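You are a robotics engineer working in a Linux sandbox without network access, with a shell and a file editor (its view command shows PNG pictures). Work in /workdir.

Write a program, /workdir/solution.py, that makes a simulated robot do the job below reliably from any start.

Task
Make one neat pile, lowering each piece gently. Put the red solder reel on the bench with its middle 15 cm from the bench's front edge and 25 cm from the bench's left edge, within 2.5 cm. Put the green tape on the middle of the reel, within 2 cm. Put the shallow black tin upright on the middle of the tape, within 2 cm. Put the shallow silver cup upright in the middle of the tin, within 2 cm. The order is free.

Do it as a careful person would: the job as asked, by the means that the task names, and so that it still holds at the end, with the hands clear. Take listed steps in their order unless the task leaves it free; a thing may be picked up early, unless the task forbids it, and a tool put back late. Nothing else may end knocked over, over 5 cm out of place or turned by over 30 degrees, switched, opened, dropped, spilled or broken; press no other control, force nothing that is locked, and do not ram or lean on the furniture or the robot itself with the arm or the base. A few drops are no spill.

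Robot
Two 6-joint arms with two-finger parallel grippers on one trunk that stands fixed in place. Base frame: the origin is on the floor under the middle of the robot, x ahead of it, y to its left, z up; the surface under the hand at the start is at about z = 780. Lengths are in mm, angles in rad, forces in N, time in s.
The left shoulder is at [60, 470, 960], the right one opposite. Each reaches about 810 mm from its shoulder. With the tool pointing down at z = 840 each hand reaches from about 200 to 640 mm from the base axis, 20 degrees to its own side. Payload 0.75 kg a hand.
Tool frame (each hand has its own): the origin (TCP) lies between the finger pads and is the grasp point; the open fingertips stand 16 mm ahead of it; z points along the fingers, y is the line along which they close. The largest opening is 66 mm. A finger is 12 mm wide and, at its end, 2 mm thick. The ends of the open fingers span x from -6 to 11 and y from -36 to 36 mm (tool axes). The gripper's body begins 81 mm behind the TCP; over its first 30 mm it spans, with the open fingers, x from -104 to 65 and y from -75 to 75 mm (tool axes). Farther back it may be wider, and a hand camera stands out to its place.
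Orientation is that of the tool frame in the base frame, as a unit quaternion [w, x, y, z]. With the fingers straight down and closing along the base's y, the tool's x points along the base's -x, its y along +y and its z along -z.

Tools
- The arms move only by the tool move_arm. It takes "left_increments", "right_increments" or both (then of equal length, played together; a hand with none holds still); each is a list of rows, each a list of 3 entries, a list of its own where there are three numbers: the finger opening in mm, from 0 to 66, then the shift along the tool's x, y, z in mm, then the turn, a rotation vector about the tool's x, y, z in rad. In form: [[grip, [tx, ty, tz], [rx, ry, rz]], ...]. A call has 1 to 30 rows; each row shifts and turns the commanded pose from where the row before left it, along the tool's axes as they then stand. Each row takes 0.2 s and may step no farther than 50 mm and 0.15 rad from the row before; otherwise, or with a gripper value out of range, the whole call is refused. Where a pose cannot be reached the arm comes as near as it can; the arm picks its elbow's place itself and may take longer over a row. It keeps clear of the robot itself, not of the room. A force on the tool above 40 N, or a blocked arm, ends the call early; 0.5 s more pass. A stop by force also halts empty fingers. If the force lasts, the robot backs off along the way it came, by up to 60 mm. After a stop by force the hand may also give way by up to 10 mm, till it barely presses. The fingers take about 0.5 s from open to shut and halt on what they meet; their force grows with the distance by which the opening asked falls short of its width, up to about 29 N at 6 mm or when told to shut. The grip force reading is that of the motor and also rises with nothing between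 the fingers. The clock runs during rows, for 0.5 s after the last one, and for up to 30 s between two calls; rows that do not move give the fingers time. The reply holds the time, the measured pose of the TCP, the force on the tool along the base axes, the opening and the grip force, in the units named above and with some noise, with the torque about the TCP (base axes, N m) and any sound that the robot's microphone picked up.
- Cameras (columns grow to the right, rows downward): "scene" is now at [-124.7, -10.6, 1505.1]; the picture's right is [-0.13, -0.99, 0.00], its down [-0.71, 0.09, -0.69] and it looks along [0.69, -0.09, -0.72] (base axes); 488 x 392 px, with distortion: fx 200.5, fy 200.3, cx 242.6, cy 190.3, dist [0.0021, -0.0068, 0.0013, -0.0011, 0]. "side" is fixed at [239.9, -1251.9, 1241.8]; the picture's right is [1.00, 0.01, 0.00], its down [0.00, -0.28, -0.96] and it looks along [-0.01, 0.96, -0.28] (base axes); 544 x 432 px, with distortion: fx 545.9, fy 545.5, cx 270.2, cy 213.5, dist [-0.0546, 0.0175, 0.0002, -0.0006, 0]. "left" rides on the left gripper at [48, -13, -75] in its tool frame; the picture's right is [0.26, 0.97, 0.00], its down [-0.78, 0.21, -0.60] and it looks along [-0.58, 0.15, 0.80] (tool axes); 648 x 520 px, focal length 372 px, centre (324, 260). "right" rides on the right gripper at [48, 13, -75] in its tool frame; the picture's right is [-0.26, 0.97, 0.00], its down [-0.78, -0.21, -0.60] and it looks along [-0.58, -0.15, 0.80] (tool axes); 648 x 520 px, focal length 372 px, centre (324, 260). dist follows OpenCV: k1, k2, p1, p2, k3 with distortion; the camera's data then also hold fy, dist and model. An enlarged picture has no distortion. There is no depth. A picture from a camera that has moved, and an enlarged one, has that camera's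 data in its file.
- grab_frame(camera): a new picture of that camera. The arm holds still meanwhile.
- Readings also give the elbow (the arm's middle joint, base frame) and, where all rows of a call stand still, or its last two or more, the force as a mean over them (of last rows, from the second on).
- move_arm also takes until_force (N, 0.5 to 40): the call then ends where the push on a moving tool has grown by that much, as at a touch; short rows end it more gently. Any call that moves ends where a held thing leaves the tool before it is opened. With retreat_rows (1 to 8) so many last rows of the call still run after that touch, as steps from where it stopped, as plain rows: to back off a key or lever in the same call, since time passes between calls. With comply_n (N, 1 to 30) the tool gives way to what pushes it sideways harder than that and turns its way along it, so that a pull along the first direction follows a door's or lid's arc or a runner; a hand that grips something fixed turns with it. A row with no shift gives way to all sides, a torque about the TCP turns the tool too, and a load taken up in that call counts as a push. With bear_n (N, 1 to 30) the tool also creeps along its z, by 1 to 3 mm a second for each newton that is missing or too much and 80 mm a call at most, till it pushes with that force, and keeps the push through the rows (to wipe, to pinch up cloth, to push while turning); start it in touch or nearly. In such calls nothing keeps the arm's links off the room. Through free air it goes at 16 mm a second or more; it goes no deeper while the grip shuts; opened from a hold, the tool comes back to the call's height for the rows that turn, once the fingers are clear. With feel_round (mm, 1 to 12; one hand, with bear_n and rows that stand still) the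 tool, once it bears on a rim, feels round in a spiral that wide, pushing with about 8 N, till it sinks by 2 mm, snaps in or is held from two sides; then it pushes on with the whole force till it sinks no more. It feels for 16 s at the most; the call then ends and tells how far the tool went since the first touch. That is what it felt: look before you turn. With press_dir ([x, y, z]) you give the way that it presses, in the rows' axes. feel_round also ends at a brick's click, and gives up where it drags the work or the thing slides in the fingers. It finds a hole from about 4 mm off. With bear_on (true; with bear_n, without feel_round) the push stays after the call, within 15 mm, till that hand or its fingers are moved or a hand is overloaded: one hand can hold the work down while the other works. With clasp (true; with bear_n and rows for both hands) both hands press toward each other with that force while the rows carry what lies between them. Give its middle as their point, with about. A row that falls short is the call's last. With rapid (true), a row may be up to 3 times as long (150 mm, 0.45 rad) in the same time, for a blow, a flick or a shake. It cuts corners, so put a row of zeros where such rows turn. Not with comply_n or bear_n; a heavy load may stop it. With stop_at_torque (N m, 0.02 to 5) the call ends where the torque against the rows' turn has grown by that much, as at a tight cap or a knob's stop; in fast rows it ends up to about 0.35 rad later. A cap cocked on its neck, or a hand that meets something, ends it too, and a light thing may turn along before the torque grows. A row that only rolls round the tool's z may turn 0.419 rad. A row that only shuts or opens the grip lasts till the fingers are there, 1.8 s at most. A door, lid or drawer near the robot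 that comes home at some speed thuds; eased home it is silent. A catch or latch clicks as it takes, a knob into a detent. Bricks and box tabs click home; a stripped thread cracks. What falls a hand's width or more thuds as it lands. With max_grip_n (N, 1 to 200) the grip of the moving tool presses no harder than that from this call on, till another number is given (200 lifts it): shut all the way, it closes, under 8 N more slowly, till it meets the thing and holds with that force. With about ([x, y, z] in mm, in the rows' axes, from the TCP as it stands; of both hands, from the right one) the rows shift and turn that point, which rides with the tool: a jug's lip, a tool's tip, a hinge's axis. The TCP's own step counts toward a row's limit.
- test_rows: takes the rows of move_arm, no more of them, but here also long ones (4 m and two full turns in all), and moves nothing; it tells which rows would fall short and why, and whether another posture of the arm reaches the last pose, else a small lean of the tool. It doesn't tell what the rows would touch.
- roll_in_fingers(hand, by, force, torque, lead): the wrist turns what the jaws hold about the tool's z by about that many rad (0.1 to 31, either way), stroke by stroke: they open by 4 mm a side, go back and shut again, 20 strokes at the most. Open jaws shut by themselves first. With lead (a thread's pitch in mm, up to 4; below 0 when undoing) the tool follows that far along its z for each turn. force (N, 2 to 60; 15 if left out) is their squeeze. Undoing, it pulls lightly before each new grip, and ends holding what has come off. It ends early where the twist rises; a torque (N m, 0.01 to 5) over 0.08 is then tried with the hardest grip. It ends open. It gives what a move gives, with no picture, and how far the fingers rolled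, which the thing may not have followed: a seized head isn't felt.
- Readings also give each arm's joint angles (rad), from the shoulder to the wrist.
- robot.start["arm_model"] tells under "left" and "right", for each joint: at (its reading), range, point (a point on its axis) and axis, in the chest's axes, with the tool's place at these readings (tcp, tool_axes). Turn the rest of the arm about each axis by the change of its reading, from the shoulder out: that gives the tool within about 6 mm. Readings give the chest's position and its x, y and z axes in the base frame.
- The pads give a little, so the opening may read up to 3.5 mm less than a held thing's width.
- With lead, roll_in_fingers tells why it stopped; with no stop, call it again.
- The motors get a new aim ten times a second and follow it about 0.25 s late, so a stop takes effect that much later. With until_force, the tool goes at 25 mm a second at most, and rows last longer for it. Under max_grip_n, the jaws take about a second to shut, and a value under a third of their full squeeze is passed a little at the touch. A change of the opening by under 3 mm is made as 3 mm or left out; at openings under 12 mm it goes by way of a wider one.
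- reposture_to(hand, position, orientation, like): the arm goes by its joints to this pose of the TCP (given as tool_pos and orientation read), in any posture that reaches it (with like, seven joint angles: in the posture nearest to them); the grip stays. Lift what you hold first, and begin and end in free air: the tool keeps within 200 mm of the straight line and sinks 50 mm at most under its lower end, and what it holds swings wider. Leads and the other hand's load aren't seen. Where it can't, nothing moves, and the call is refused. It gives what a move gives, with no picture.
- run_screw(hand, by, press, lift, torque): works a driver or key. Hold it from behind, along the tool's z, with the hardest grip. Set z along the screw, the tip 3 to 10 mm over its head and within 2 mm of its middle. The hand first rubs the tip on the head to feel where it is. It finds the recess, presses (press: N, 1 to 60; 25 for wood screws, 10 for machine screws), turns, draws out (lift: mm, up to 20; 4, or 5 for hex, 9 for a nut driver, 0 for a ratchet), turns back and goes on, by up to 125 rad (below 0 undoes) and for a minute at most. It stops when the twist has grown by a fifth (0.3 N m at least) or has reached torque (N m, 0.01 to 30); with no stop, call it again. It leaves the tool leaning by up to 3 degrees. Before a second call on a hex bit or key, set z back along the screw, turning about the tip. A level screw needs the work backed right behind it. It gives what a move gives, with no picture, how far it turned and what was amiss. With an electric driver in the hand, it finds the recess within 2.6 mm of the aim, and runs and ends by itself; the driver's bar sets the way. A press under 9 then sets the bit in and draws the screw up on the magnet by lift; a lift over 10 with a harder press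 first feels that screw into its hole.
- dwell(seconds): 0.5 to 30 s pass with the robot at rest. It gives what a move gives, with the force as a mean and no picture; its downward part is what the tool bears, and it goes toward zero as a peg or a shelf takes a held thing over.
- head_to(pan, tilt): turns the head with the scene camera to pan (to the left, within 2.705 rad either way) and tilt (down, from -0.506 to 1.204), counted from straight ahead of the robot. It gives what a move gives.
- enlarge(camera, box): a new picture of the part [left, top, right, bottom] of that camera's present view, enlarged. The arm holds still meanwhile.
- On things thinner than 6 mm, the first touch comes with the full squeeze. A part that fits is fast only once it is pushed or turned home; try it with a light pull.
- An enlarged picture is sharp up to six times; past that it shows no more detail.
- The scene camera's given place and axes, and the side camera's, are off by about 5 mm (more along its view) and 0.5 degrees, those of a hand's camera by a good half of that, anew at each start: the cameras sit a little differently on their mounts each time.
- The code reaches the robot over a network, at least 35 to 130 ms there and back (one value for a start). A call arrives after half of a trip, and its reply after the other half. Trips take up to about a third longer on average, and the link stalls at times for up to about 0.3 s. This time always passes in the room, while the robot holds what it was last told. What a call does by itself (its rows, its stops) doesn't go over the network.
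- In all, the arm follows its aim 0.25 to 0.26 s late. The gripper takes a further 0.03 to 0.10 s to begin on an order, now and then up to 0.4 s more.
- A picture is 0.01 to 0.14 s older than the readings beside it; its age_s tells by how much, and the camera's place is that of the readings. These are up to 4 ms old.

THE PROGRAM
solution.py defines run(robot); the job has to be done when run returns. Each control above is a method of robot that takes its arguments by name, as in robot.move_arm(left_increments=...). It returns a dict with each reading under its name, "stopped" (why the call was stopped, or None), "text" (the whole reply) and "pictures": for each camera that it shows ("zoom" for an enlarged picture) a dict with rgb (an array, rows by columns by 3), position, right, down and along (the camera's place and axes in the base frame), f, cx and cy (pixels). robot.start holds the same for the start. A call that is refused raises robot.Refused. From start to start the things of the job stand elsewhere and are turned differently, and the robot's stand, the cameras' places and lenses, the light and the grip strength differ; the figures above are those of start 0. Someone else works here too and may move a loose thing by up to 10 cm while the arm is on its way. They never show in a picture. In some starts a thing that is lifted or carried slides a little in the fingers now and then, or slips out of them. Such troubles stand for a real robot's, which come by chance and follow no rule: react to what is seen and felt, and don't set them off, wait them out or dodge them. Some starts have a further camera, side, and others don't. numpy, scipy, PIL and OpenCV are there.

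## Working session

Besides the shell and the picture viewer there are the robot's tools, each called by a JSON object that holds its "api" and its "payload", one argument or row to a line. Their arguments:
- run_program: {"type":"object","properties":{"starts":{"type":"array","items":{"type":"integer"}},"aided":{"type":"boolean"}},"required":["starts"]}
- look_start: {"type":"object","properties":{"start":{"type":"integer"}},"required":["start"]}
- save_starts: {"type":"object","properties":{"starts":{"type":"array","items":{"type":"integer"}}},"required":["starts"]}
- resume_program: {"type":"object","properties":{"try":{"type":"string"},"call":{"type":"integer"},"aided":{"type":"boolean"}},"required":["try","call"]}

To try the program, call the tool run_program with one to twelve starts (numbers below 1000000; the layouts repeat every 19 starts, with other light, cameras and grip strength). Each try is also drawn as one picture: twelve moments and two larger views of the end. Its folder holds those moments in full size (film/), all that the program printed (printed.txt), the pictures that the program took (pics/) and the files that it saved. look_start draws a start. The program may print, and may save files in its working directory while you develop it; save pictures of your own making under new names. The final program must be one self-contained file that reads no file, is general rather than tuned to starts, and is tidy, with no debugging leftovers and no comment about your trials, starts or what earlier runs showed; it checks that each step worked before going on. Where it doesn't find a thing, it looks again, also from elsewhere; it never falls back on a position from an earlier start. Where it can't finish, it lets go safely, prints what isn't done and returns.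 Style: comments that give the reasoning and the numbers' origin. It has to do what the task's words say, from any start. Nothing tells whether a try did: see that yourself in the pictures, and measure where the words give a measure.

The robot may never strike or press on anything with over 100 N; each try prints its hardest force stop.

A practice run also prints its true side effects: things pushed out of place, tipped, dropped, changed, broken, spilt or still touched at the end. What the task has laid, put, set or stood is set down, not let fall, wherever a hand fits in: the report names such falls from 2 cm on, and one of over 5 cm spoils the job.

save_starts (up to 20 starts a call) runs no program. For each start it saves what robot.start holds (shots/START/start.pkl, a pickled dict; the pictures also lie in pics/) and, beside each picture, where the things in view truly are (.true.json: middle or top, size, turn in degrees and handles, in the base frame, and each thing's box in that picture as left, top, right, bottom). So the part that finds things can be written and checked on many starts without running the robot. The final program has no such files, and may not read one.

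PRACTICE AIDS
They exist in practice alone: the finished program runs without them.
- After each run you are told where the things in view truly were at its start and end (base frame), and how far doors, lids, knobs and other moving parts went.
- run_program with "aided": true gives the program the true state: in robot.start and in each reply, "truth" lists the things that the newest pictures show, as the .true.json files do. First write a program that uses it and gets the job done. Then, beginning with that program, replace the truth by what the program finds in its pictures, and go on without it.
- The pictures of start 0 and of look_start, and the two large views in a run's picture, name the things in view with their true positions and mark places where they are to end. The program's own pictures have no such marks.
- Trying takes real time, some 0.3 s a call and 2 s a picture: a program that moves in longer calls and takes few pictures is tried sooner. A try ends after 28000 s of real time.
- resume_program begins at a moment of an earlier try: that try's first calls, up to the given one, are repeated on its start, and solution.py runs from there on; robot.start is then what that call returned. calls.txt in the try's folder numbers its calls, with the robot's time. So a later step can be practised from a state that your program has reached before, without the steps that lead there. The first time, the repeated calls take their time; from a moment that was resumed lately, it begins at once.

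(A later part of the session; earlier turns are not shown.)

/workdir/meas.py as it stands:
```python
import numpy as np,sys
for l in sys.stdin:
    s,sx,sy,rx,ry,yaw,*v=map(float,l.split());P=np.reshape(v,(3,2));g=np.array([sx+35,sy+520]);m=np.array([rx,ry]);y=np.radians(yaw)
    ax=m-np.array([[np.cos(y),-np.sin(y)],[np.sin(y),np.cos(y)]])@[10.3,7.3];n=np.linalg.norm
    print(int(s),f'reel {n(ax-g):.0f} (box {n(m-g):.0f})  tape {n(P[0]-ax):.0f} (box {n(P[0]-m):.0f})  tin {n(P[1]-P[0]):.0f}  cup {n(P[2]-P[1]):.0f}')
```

```bash
cd /workdir && sed -n 830,1240p solution.py
```

```text
    def sight(self, spot, reach, loose_z, loose_tilt):
        """A piece as the empty hand sees it."""
        view = self.arm.look()
        seen = find(view, spot, reach, loose_z, loose_tilt)
        if seen is None:
            raise Setback(f"the {spot.shape.name} is not where it was seen")
        if spot.leans:
            return seen
        return self.arm.level_by(view, seen) if loose_tilt > 0.02 else seen._replace(axis=UP)

    def approach(self, piece, level_axes):
        """Brings the hand 35 mm over a piece that the head has seen; returns it as seen there."""
        # From back along the fingers and a little nearer, all of the piece is in the picture.
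        _, axes = self.grasp(piece, level_axes)
        self.arm.move(piece.top + axes @ [20, 0, -90], axes, self.hold.opening)
        spot = self.sight(piece, 45, 8, 0.07)
        tip, axes = self.grasp(spot, level_axes, 0)
        self.arm.move(tip - 35 * axes[:, 2], axes)
        return self.sight(spot, 12, 4, 0.03)

    def pick(self):
        """Comes down on the piece with a look at each height, since it may be moved meanwhile."""
        arm, axes = self.arm, self.start_axes
        spot = self.approach(self.piece, axes)
        arm.settle(*self.grasp(spot, axes, 8), 2.5, pace=12)
        spot = self.sight(spot, 6, 2, 0.01)
        if apart(arm.tip, self.grasp(spot, axes, 8)[0]) > 1.8:
            arm.settle(*self.grasp(spot, axes, 8), 1.8, pace=12)
        arm.settle(*self.grasp(spot, axes), 2.5, pace=5)
        spot = self.sight(spot, 6, 2, 0.01)
        self.offset, self.unloaded_sag = spot.top - self.piece.top, arm.sag
        arm.set_grip(0)
        self.held = arm.to_hand(spot)
        self.held.top[1] = self.side * self.hold.radius  # shutting draws the piece there
        if not self.holds:
            raise Setback(f"the fingers did not get the {self.shape.name}")
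        aside = self.bench.way_out(self.piece)
        tip = arm.tip + aside
        if aside.any():
            arm.settle(tip + 3 * UP, arm.axes, 5, pace=5)
        arm.settle(tip + 16 * UP, arm.axes, 5, pace=8)
        self.check_hold()
        if self.depth < 0.55 * self.hold.depth:
            raise Setback(f"the {self.shape.name} has slid too far in the fingers")

    @property
    def holds(self):
        """Empty fingers read 0, a thin wall 2 to 4, and a thicker thing nearly its width."""
        width = self.shape.outer - self.shape.inner if self.hold.radius else 2 * self.shape.outer
        return self.held is not None and max(width - 8, 0.7) < self.arm.opening < width + 8

    @property
    def depth(self):
        return (self.held.top - TIP) @ self.held.axis

    @property
    def foot(self):
        return self.arm.from_hand(self.held).foot

    def check_hold(self):
        """Sees how the piece sits in the fingers now. Returns the picture, without that piece."""
        view, spot = self.arm.look(), self.arm.from_hand(self.held)
        seen = self.holds and (find(view, spot, 8, 4, 0.09) or find(view, spot, 12, 6, 0.25))
        if not seen:
            raise Setback(f"the {self.shape.name} has slipped")
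        self.held = self.arm.to_hand(seen)
        return view.without([seen])

    def pose_for(self, foot, axes=None):
        """The hand's pose, near these axes, that has the held piece level with its foot there."""
        axes = self.end_axes if axes is None else axes
        axes = swing(axes @ self.held.axis, UP) @ axes
        return foot - axes @ (self.held.foot - TIP), axes

    def carry(self, end):
        """Takes the piece to over a point of the head's frame, no higher than need be.

        It stays low for as long as the way is free, so that a slip would do no harm.
        """
        way = np.linspace(self.foot - self.offset, end, 20)
        levels = np.maximum.accumulate([self.bench.clear_level(*leg, self.shape)
                                        for leg in zip(way, way[1:])])
        rises = [0, *np.flatnonzero(np.diff(levels)) + 1, len(levels)]
        level = self.foot[2] - self.offset[2] - CARRY_GAP
        for first, last in zip(rises, rises[1:]):
            needed = levels[first]
            start, stop = (np.append(way[i, :2], max(level, needed) + CARRY_GAP) + self.offset
                           for i in (first, last))
            if needed > level + 5:
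                self.arm.move(*self.pose_for(start, self.arm.axes), pace=15)
            self.arm.move(*self.pose_for(stop), pace=20)
            level = max(level, needed)

    def lower(self, foot, start, end):
        """Lowers the piece in small steps from one height over a point to another.

        The force reading is mostly friction, so a touch is told by the hand staying behind:
        5 mm of that press with under 10 N. Stiff joints can lag as much, but then the hand still
        sinks from step to step. Returns the height of a touch, or None.
        """
        heights = [np.inf, np.inf]
        for aim in np.arange(start, end - 7, -2.5):
            self.arm.move(*self.pose_for(foot + aim * UP), pace=3, free=False)
            heights.append(self.foot[2] - foot[2])
            if heights[-1] < end + 1:
                return None
            if heights[-1] > aim + 5 and heights[-3] - heights[-1] < 2.5:
                return heights[-1]
        return None

    def set_down(self, foot, doubt):
        """Lowers the piece till it is borne, at a level that is known within doubt."""
        self.arm.settle(*self.pose_for(foot + doubt * UP), 2.5, pace=8)
        touch = self.lower(foot, doubt - 2.5, -doubt - 6)
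        if touch is None or touch > doubt + 6:
            raise Setback(f"the {self.shape.name} did not come down on its place")

    def set_in(self, tin, view):
        """Lowers the cup into the tin, where it has only 3 mm of play."""
        arm = self.arm
        for _ in range(5):
            # From close above, the tin's near rim shows beside the cup.
            tin = (find(view, tin, 7, 1, 0.005) or tin)._replace(axis=UP)
            if apart(self.foot, tin.top) < 1.2 and self.foot[2] < tin.top[2] + 8:
                break
            arm.settle(*self.pose_for(tin.top + 5 * UP), 1.0, pace=6)
            view = self.check_hold()
        # A fingertip between cup and tin wedges there, or shoves the tin as it opens. So the
        # tips stop just over the tin's rim, and the hand rolls about them till the cup's far
        # side is at the tin's floor. Let go, the cup only has to tip level.
        foot = resting(CUP, tin.top, seat(tin, CUP)).foot
        end = max(self.depth + tin.top[2] - foot[2] - CUP.height + 2.5, -3)
        if self.lower(foot, end + 7.5, end) is None:
            gap = max(self.foot[2] - foot[2] - 2, 0)  # the tips stray by 2 mm in the roll
            across = unit((foot - arm.tip) * [1, 1, 0])
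            arm.move(arm.tip, swing(UP, 2 * CUP.outer * UP + gap * across) @ arm.axes,
                     pace=3, free=False)

    def let_go(self):
        """Opens, and rises only a little till it is seen that the piece stays behind."""
        arm, opening = self.arm, self.hold.release
        arm.sag, tip, axes = self.unloaded_sag, arm.tip, arm.axes
        stays = resting(self.shape, self.foot, self.foot[2] - 3)
        for _ in range(3):
            arm.set_grip(opening)
            arm.move(tip + 14 * UP, axes, pace=5, free=False)
            if arm.tip[2] < tip[2] + 8:
                arm.move(tip + 20 * UP, axes, pace=5)
            view = arm.look()
            along = find(view, arm.from_hand(self.held), 6, 1, 0.03)
            left = find(view, stays, 6, 2.5, 0.03)
            if not along or (left and left.fit > along.fit):
                break
            arm.move(tip, axes, pace=3, free=False)
            opening = min(opening + 10, FULL_OPENING)
        self.held = None
        arm.move(tip + 40 * UP, axes, pace=10)

    def run(self):
        arm, support = self.arm, self.support
        if support:
            # The held piece will hide its support, so that is looked at first, and from the
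            # posture of setting down: the arm's errors are then the same both times.
            seen, slant = self.approach(support, self.end_axes), arm.slant
            self.pick()
            self.offset, arm.slant = seen.top - support.top, slant
        else:
            self.pick()
        self.carry(self.target.foot)
        view = self.check_hold()
        if not support:  # the bench's level is only carried over from the grasp
            self.set_down(self.target.foot + self.offset, doubt=10)
        elif support.shape is TIN:
            self.set_in(seen, view)
        elif view.in_sight(seen, seen.shape.edges).sum() < 30 or find(view, seen, 7, 1, 0.005):
            self.set_down(seen.top, doubt=5)
        else:  # a quarter of a circle or more should show beside the held piece, and does not
            raise Setback(f"the {support.shape.name} has been moved")
        self.let_go()
        self.bench.spots[self.shape] = self.target

    def give_up(self, free_place):
        """After a setback: sets what is still held down at a free place, and backs away."""
        arm = self.arm
        arm.set_grip(arm.grip)  # takes any push off, and gives emptied fingers time to shut
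        if self.held is not None:
            self.bench.spots[self.shape] = arm.from_hand(self.held).shifted(-self.offset)
        if self.holds:
            place, self.end_axes = free_place(self.bench.spots[self.shape], arm), arm.axes
            arm.move(arm.tip + 10 * UP, arm.axes, pace=8)
            self.carry(place.foot)
            self.lower(place.foot + self.offset, 15, -25)
            self.let_go()
            self.bench.spots[self.shape] = place
        else:
            self.held, arm.sag = None, self.unloaded_sag
            arm.move(arm.tip + 35 * self.piece.axis, arm.axes, pace=8)


# ---------------------------------------------------------------- the job

# Where the hands wait, beside the head camera's view of the work area.
PARKS = {"left": (np.array([330.0, 330.0, 1005.0]), hand_axes(-0.5)),
         "right": (np.array([330.0, -480.0, 1005.0]), hand_axes(0.0))}
ROUNDS = 24  # of looking and moving a piece; five do if all goes well


class Job:
    def __init__(self, robot):
        self.arms = [Arm(robot, "left"), Arm(robot, "right")]
        self.bench = Bench(robot)
        self.goal = None
        self.calibrated = []
        self.failed = []     # transfers that met a setback
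        self.finished = []   # transfers that ran to their end

    def park(self):
        """Takes both hands out of the way. The first time, their cameras are calibrated."""
        for arm in self.arms:
            tip, axes = PARKS[arm.side]
            if arm not in self.calibrated:
                views = [arm.snap()]
                for swivel in (0.4, 0.0):
                    arm.move(tip, turn(swivel * UP) @ axes, FULL_OPENING, pace=40)
                    views.append(arm.snap())
                arm.calibrate(views)
                self.calibrated.append(arm)
            elif np.linalg.norm(arm.tip - tip) > 40:
                tops = [spot.top[2] for spot in self.bench.spots.values()]
                rise = max(tops + [BENCH_Z + CLUTTER_HEIGHT]) + CARRY_GAP - arm.tip[2]
                if rise > 3:
                    arm.move(arm.tip + (rise + 10) * UP, arm.axes)
                arm.move(tip, axes, FULL_OPENING, pace=40)

    def nearer_arm(self, point):
        return min(self.arms, key=lambda arm: apart(arm.shoulder, point))

    def measure_left(self):
        """The left edge's distance from the work area, and the way to it.

        Against the wall it is the plainest line on that side. Two of three views have to agree.
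        """
        edges = [max(straight_edges(self.bench.view(*view), WORK_AREA, LEFT, 450, AHEAD),
                     key=lambda edge: edge.fit, default=None)
                 for view in (WIDE_VIEWS[0], WIDE_VIEWS[2], (WORK_AREA + [0, 120, 0], 350))]
        edges = agreeing(list(filter(None, edges)))
        if len(edges) < 2:
            raise Setback("the bench's left edge is not in sight")
        return np.mean([edge.distance for edge in edges]), unit(sum(e.outward for e in edges))

    def front_edge(self, spot, front, hand_shift):
        """The front edge as a hand sees it beside a piece, measured from the work area; or None."""
        arm = self.nearer_arm(spot.top)
        ahead = -np.sign(arm.shoulder[1]) * LEFT
        arm.move(spot.top + hand_shift - 35 * ahead, hand_axes(ahead[1] * np.pi / 2), pace=40)
        view = arm.look()
        seen = find(view, spot, 50, 8, 0.07)
        seen = seen and arm.level_by(view, seen)
        self.park()
        if not seen:
            return None
        pieces = [other.shifted(seen.top - spot.top) for other in self.bench.spots.values()]
        edges = straight_edges(view.without(pieces, margin=6), seen.foot, front, 330, ahead)
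        # The first lines belong to the bench's rounded edge, the later ones to the robot.
        edge = max((edge for edge in edges if edge.distance < edges[0].distance + 12),
                   key=lambda edge: edge.fit, default=None)
        return edge and edge._replace(distance=edge.distance + (spot.top - WORK_AREA) @ front)

    def measure_front(self, front):
        """How far the front edge lies from the work area along the direction front.

        The robot's own deck can hide that edge from the head. So a hand looks along it and
        measures from a piece, whose place the head knows. The edge is faint against the floor:
        three looks from different places have to agree.
        """
        nearest = sorted((spot for spot in self.bench.spots.values() if not spot.leans),
                         key=lambda spot: -spot.top @ front)[:2]
        marks = []
        for (height, spot), aside in zip(itertools.product((170, 140, 200, 155), nearest),
                                         itertools.cycle((5, -15, -5))):
            # The edge shows best between the fingers. It is beyond the nearest piece's rim.
            guess = np.median([edge.distance for _, edge in marks]
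                              or (nearest[0].top - WORK_AREA) @ front + 30)
            outward = guess + aside - (spot.top - WORK_AREA) @ front
            if edge := self.front_edge(spot, front, outward * front + height * UP):
                marks.append((spot, edge))
            if len(marks) >= 3:
                self.bench.survey()  # a piece that was moved meanwhile is no landmark
                marks = [(spot, edge) for spot, edge in marks if spot.shape in self.bench.spots
                         and apart(spot.top, self.bench.spots[spot.shape].top) < 3]
                edges = agreeing([edge for _, edge in marks])
                if len(edges) >= 3:
                    return np.mean([edge.distance for edge in edges])
        raise Setback("the bench's front edge is not in sight")

    def measure_goal(self):
        to_left, left = self.measure_left()
        front = np.cross(UP, left)
        to_front = self.measure_front(front)
        self.goal = WORK_AREA + (to_left - FROM_LEFT) * left + (to_front - FROM_FRONT) * front

    def seek_by_hand(self, shape):
        """Looks down on the work area from the hands, for a piece that the head cannot see."""
        known = self.bench.spots.values()
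        for y in (60, 220, -100, -260, -420):
            point = np.array([300.0, y, BENCH_Z])
            arm = self.nearer_arm(point)
            arm.move(point + [-20, 0, 215], hand_axes(0.0), pace=40)
            view = arm.look()
            # From so near, one round piece can pass for another at a different distance.
            guesses = [guess for guess in search(view, [resting(shape, point + 40 * AHEAD)], 160)
                       if all(apart(guess.top, spot.top) > 30 for spot in known)]
            spot = next(filter(None, (find(view, guess, 13, 10, 0.2) for guess in guesses)), None)
            self.park()
            if spot:
                self.bench.enter(spot)
                return
        raise Setback(f"the {shape.name} is nowhere in sight")

    def target(self, shape):
        """Where a piece is to stand, and the piece that is to bear it."""
        if shape is REEL:
            return resting(shape, self.goal), None
        support = self.bench.spots[PILE[PILE.index(shape) - 1]]
        return resting(shape, support.top, seat(support, shape)), support

    def in_place(self, shape):
        """Whether a piece stands as asked, given that those under it do."""
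        spot = self.bench.spots.get(shape)
        if spot is None or spot.leans or (shape is CUP and spot.fit < 0.55):
            return False  # the cup is in plain view on top of the pile, so it has to fit well
        target, _ = self.target(shape)
        # The task allows 25 and 20 mm, of which the measuring may take 8 and 4. A neater fit
        # is asked for, unless that means undoing the pile or has been tried twice.
        limit = 17 if shape is REEL else 16
        tries = sum(transfer.shape is shape for transfer in self.finished)
        if shape not in self.bench.under.values() and tries < 2:
            limit -= 7
        return abs(spot.top[2] - target.top[2]) < 1 and apart(spot.top, target.top) < limit

    def left_to_do(self):
        return list(itertools.dropwhile(self.in_place, PILE)) if self.goal is not None else PILE

    def free_place(self, piece, arm):
        """The nearest place beside the goal where this arm can set a piece out of the way."""
        places = self.goal + np.mgrid[-90:41:10, -220:171:10, 0:1].reshape(3, -1).T
        room = np.minimum(self.bench.room(places, piece.shape), apart(places, self.goal) - 60)
        # An upright hand reaches 520 mm with the arm well bent, a leaning one as far as it is now.
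        beyond = apart(places, arm.shoulder) - max(apart(piece.top, arm.shoulder), 520)
        lack = np.maximum(piece.shape.outer + 35 - room, 0) + np.maximum(beyond / 2, 0)
        return resting(piece.shape, places[np.argmin(apart(places, piece.top) + 20 * lack)])

    def next_transfer(self, shape):
        """The best way to move this piece to its place, or first whatever is in its way."""
        if shape not in self.bench.spots:
            self.seek_by_hand(shape)
        piece, (target, support) = self.bench.spots[shape], self.target(shape)
        # A piece that lies badly on its own support is in the way too: it hides that support.
        later = PILE[max(PILE.index(shape), 1):]
        in_way = [spot for spot in self.bench.loose_pieces() if spot.shape in later
                  and apart(spot.top, target.top) < spot.shape.outer + shape.outer + 8
                  and spot.points([(spot.shape.outer, 0)])[..., 2].max() > target.foot[2] - 3]
        first = self.bench.on_top_of(in_way[0] if in_way else piece)
        if in_way or first is not piece:
            piece, target, support = first, self.free_place(first, self.nearer_arm(first.top)), None
        ways = [Transfer(self.bench, arm, piece, target, support, swivel, lean, side)
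                for arm in self.arms for swivel in np.arange(-3, 4) * 0.4
                for lean in np.arange(6) * 0.1 for side in (-1, 1)]
        for way in ways:  # what has failed here is tried again only if it is much the best
            way.cost += 2 * sum((way.shape, way.arm, way.swivel) == (old.shape, old.arm, old.swivel)
                                and apart(old.piece.top, piece.top) < 20 for old in self.failed)
        ways = sorted((way for way in ways if way.reaches), key=lambda way: way.cost)
        way = next((way for way in ways[:60] if way.is_clear()), None)
        if way is None:
            raise Setback(f"no hand can reach the {piece.shape.name}")
        return way

    def carry_out(self, transfer):
        try:
            transfer.run()
            self.finished.append(transfer)
        except Setback as setback:
            print(f"Starting over with the {transfer.shape.name}: {setback}.")
            self.failed.append(transfer)
            for _ in range(5):
                with contextlib.suppress(Setback):  # the piece may slip on its way back, too
                    return transfer.give_up(self.free_place)
            transfer.arm.set_grip(transfer.hold.release)

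    def work(self):
        for rounds_left in reversed(range(ROUNDS)):
            try:
                self.park()
                self.bench.survey()
                if self.goal is None:
                    self.measure_goal()
                if not self.left_to_do():
                    print("The pile stands at its place.")
                    return
                if rounds_left:
                    self.carry_out(self.next_transfer(self.left_to_do()[0]))
            except Setback as setback:
                print(f"Looking again: {setback}.")
        print("Not done: the " + ", the ".join(shape.name for shape in self.left_to_do()) + ".")


def run(robot):
    Job(robot).work()
```

```bash
cd /workdir && printf '%s\n' "148 315 -500 353 7 -107 350 17 346 21 347 21" "149 365 -600 399 -92 -122 400 -79 401 -77 399 -77" "150 315 -550 353 -39 -100 348 -29 345 -27 344 -27" "151 315 -550 348 -39 -161 354 -31 350 -27 351 -29" "152 315 -600 357 -71 1 348 -76 347 -75 346 -74" "153 365 -550 390 -43 -122 390 -28 386 -21 388 -22" "154 315 -500 352 6 -100 347 15 349 13 347 13" "155 365 -550 403 -44 -99 398 -36 401 -37 401 -36" "156 315 -550 352 -34 -112 350 -21 351 -20 350 -19" | python3 meas.py; cmp solution.py final_v3.py && echo same; grep -nE "open\(|truth|aided|pickle|imwrite|\.save|DEV" solution.py; python3 -m py_compile solution.py && echo compiles
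```

```text
148 reel 1 (box 13)  tape 2 (box 10)  tin 6  cup 1
149 reel 2 (box 12)  tape 2 (box 13)  tin 2  cup 2
150 reel 3 (box 9)  tape 1 (box 11)  tin 4  cup 1
151 reel 6 (box 9)  tape 3 (box 10)  tin 6  cup 2
152 reel 4 (box 11)  tape 3 (box 10)  tin 1  cup 1
153 reel 11 (box 16)  tape 3 (box 15)  tin 8  cup 2
154 reel 4 (box 14)  tape 2 (box 10)  tin 3  cup 2
155 reel 4 (box 14)  tape 3 (box 9)  tin 3  cup 1
156 reel 8 (box 4)  tape 1 (box 13)  tin 1  cup 1
same
compiles
```

View /workdir/runs/028_start153/film.png

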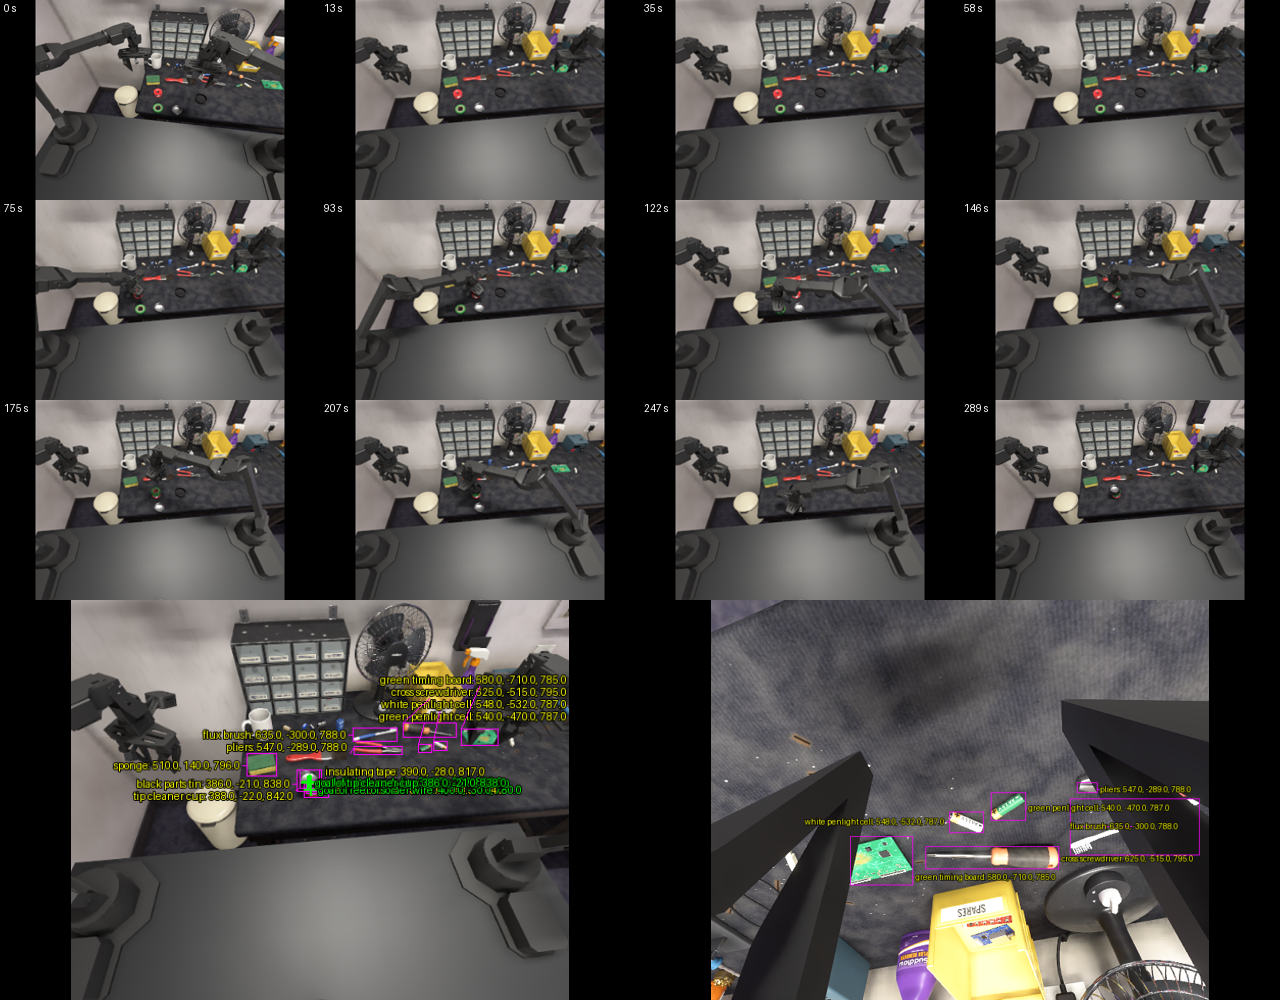

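View /workdir/runs/028_start156/film.png

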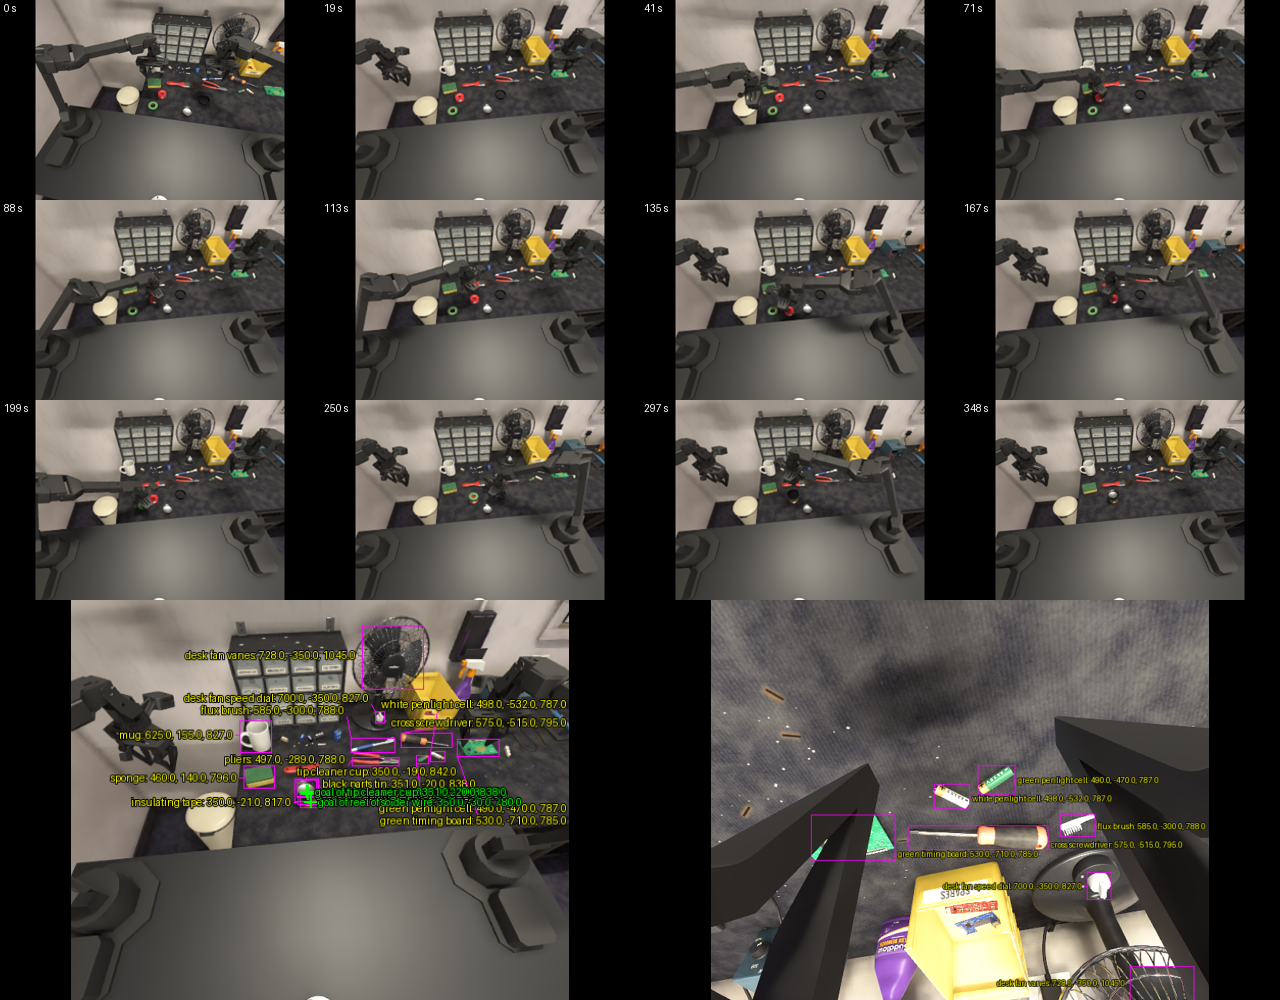

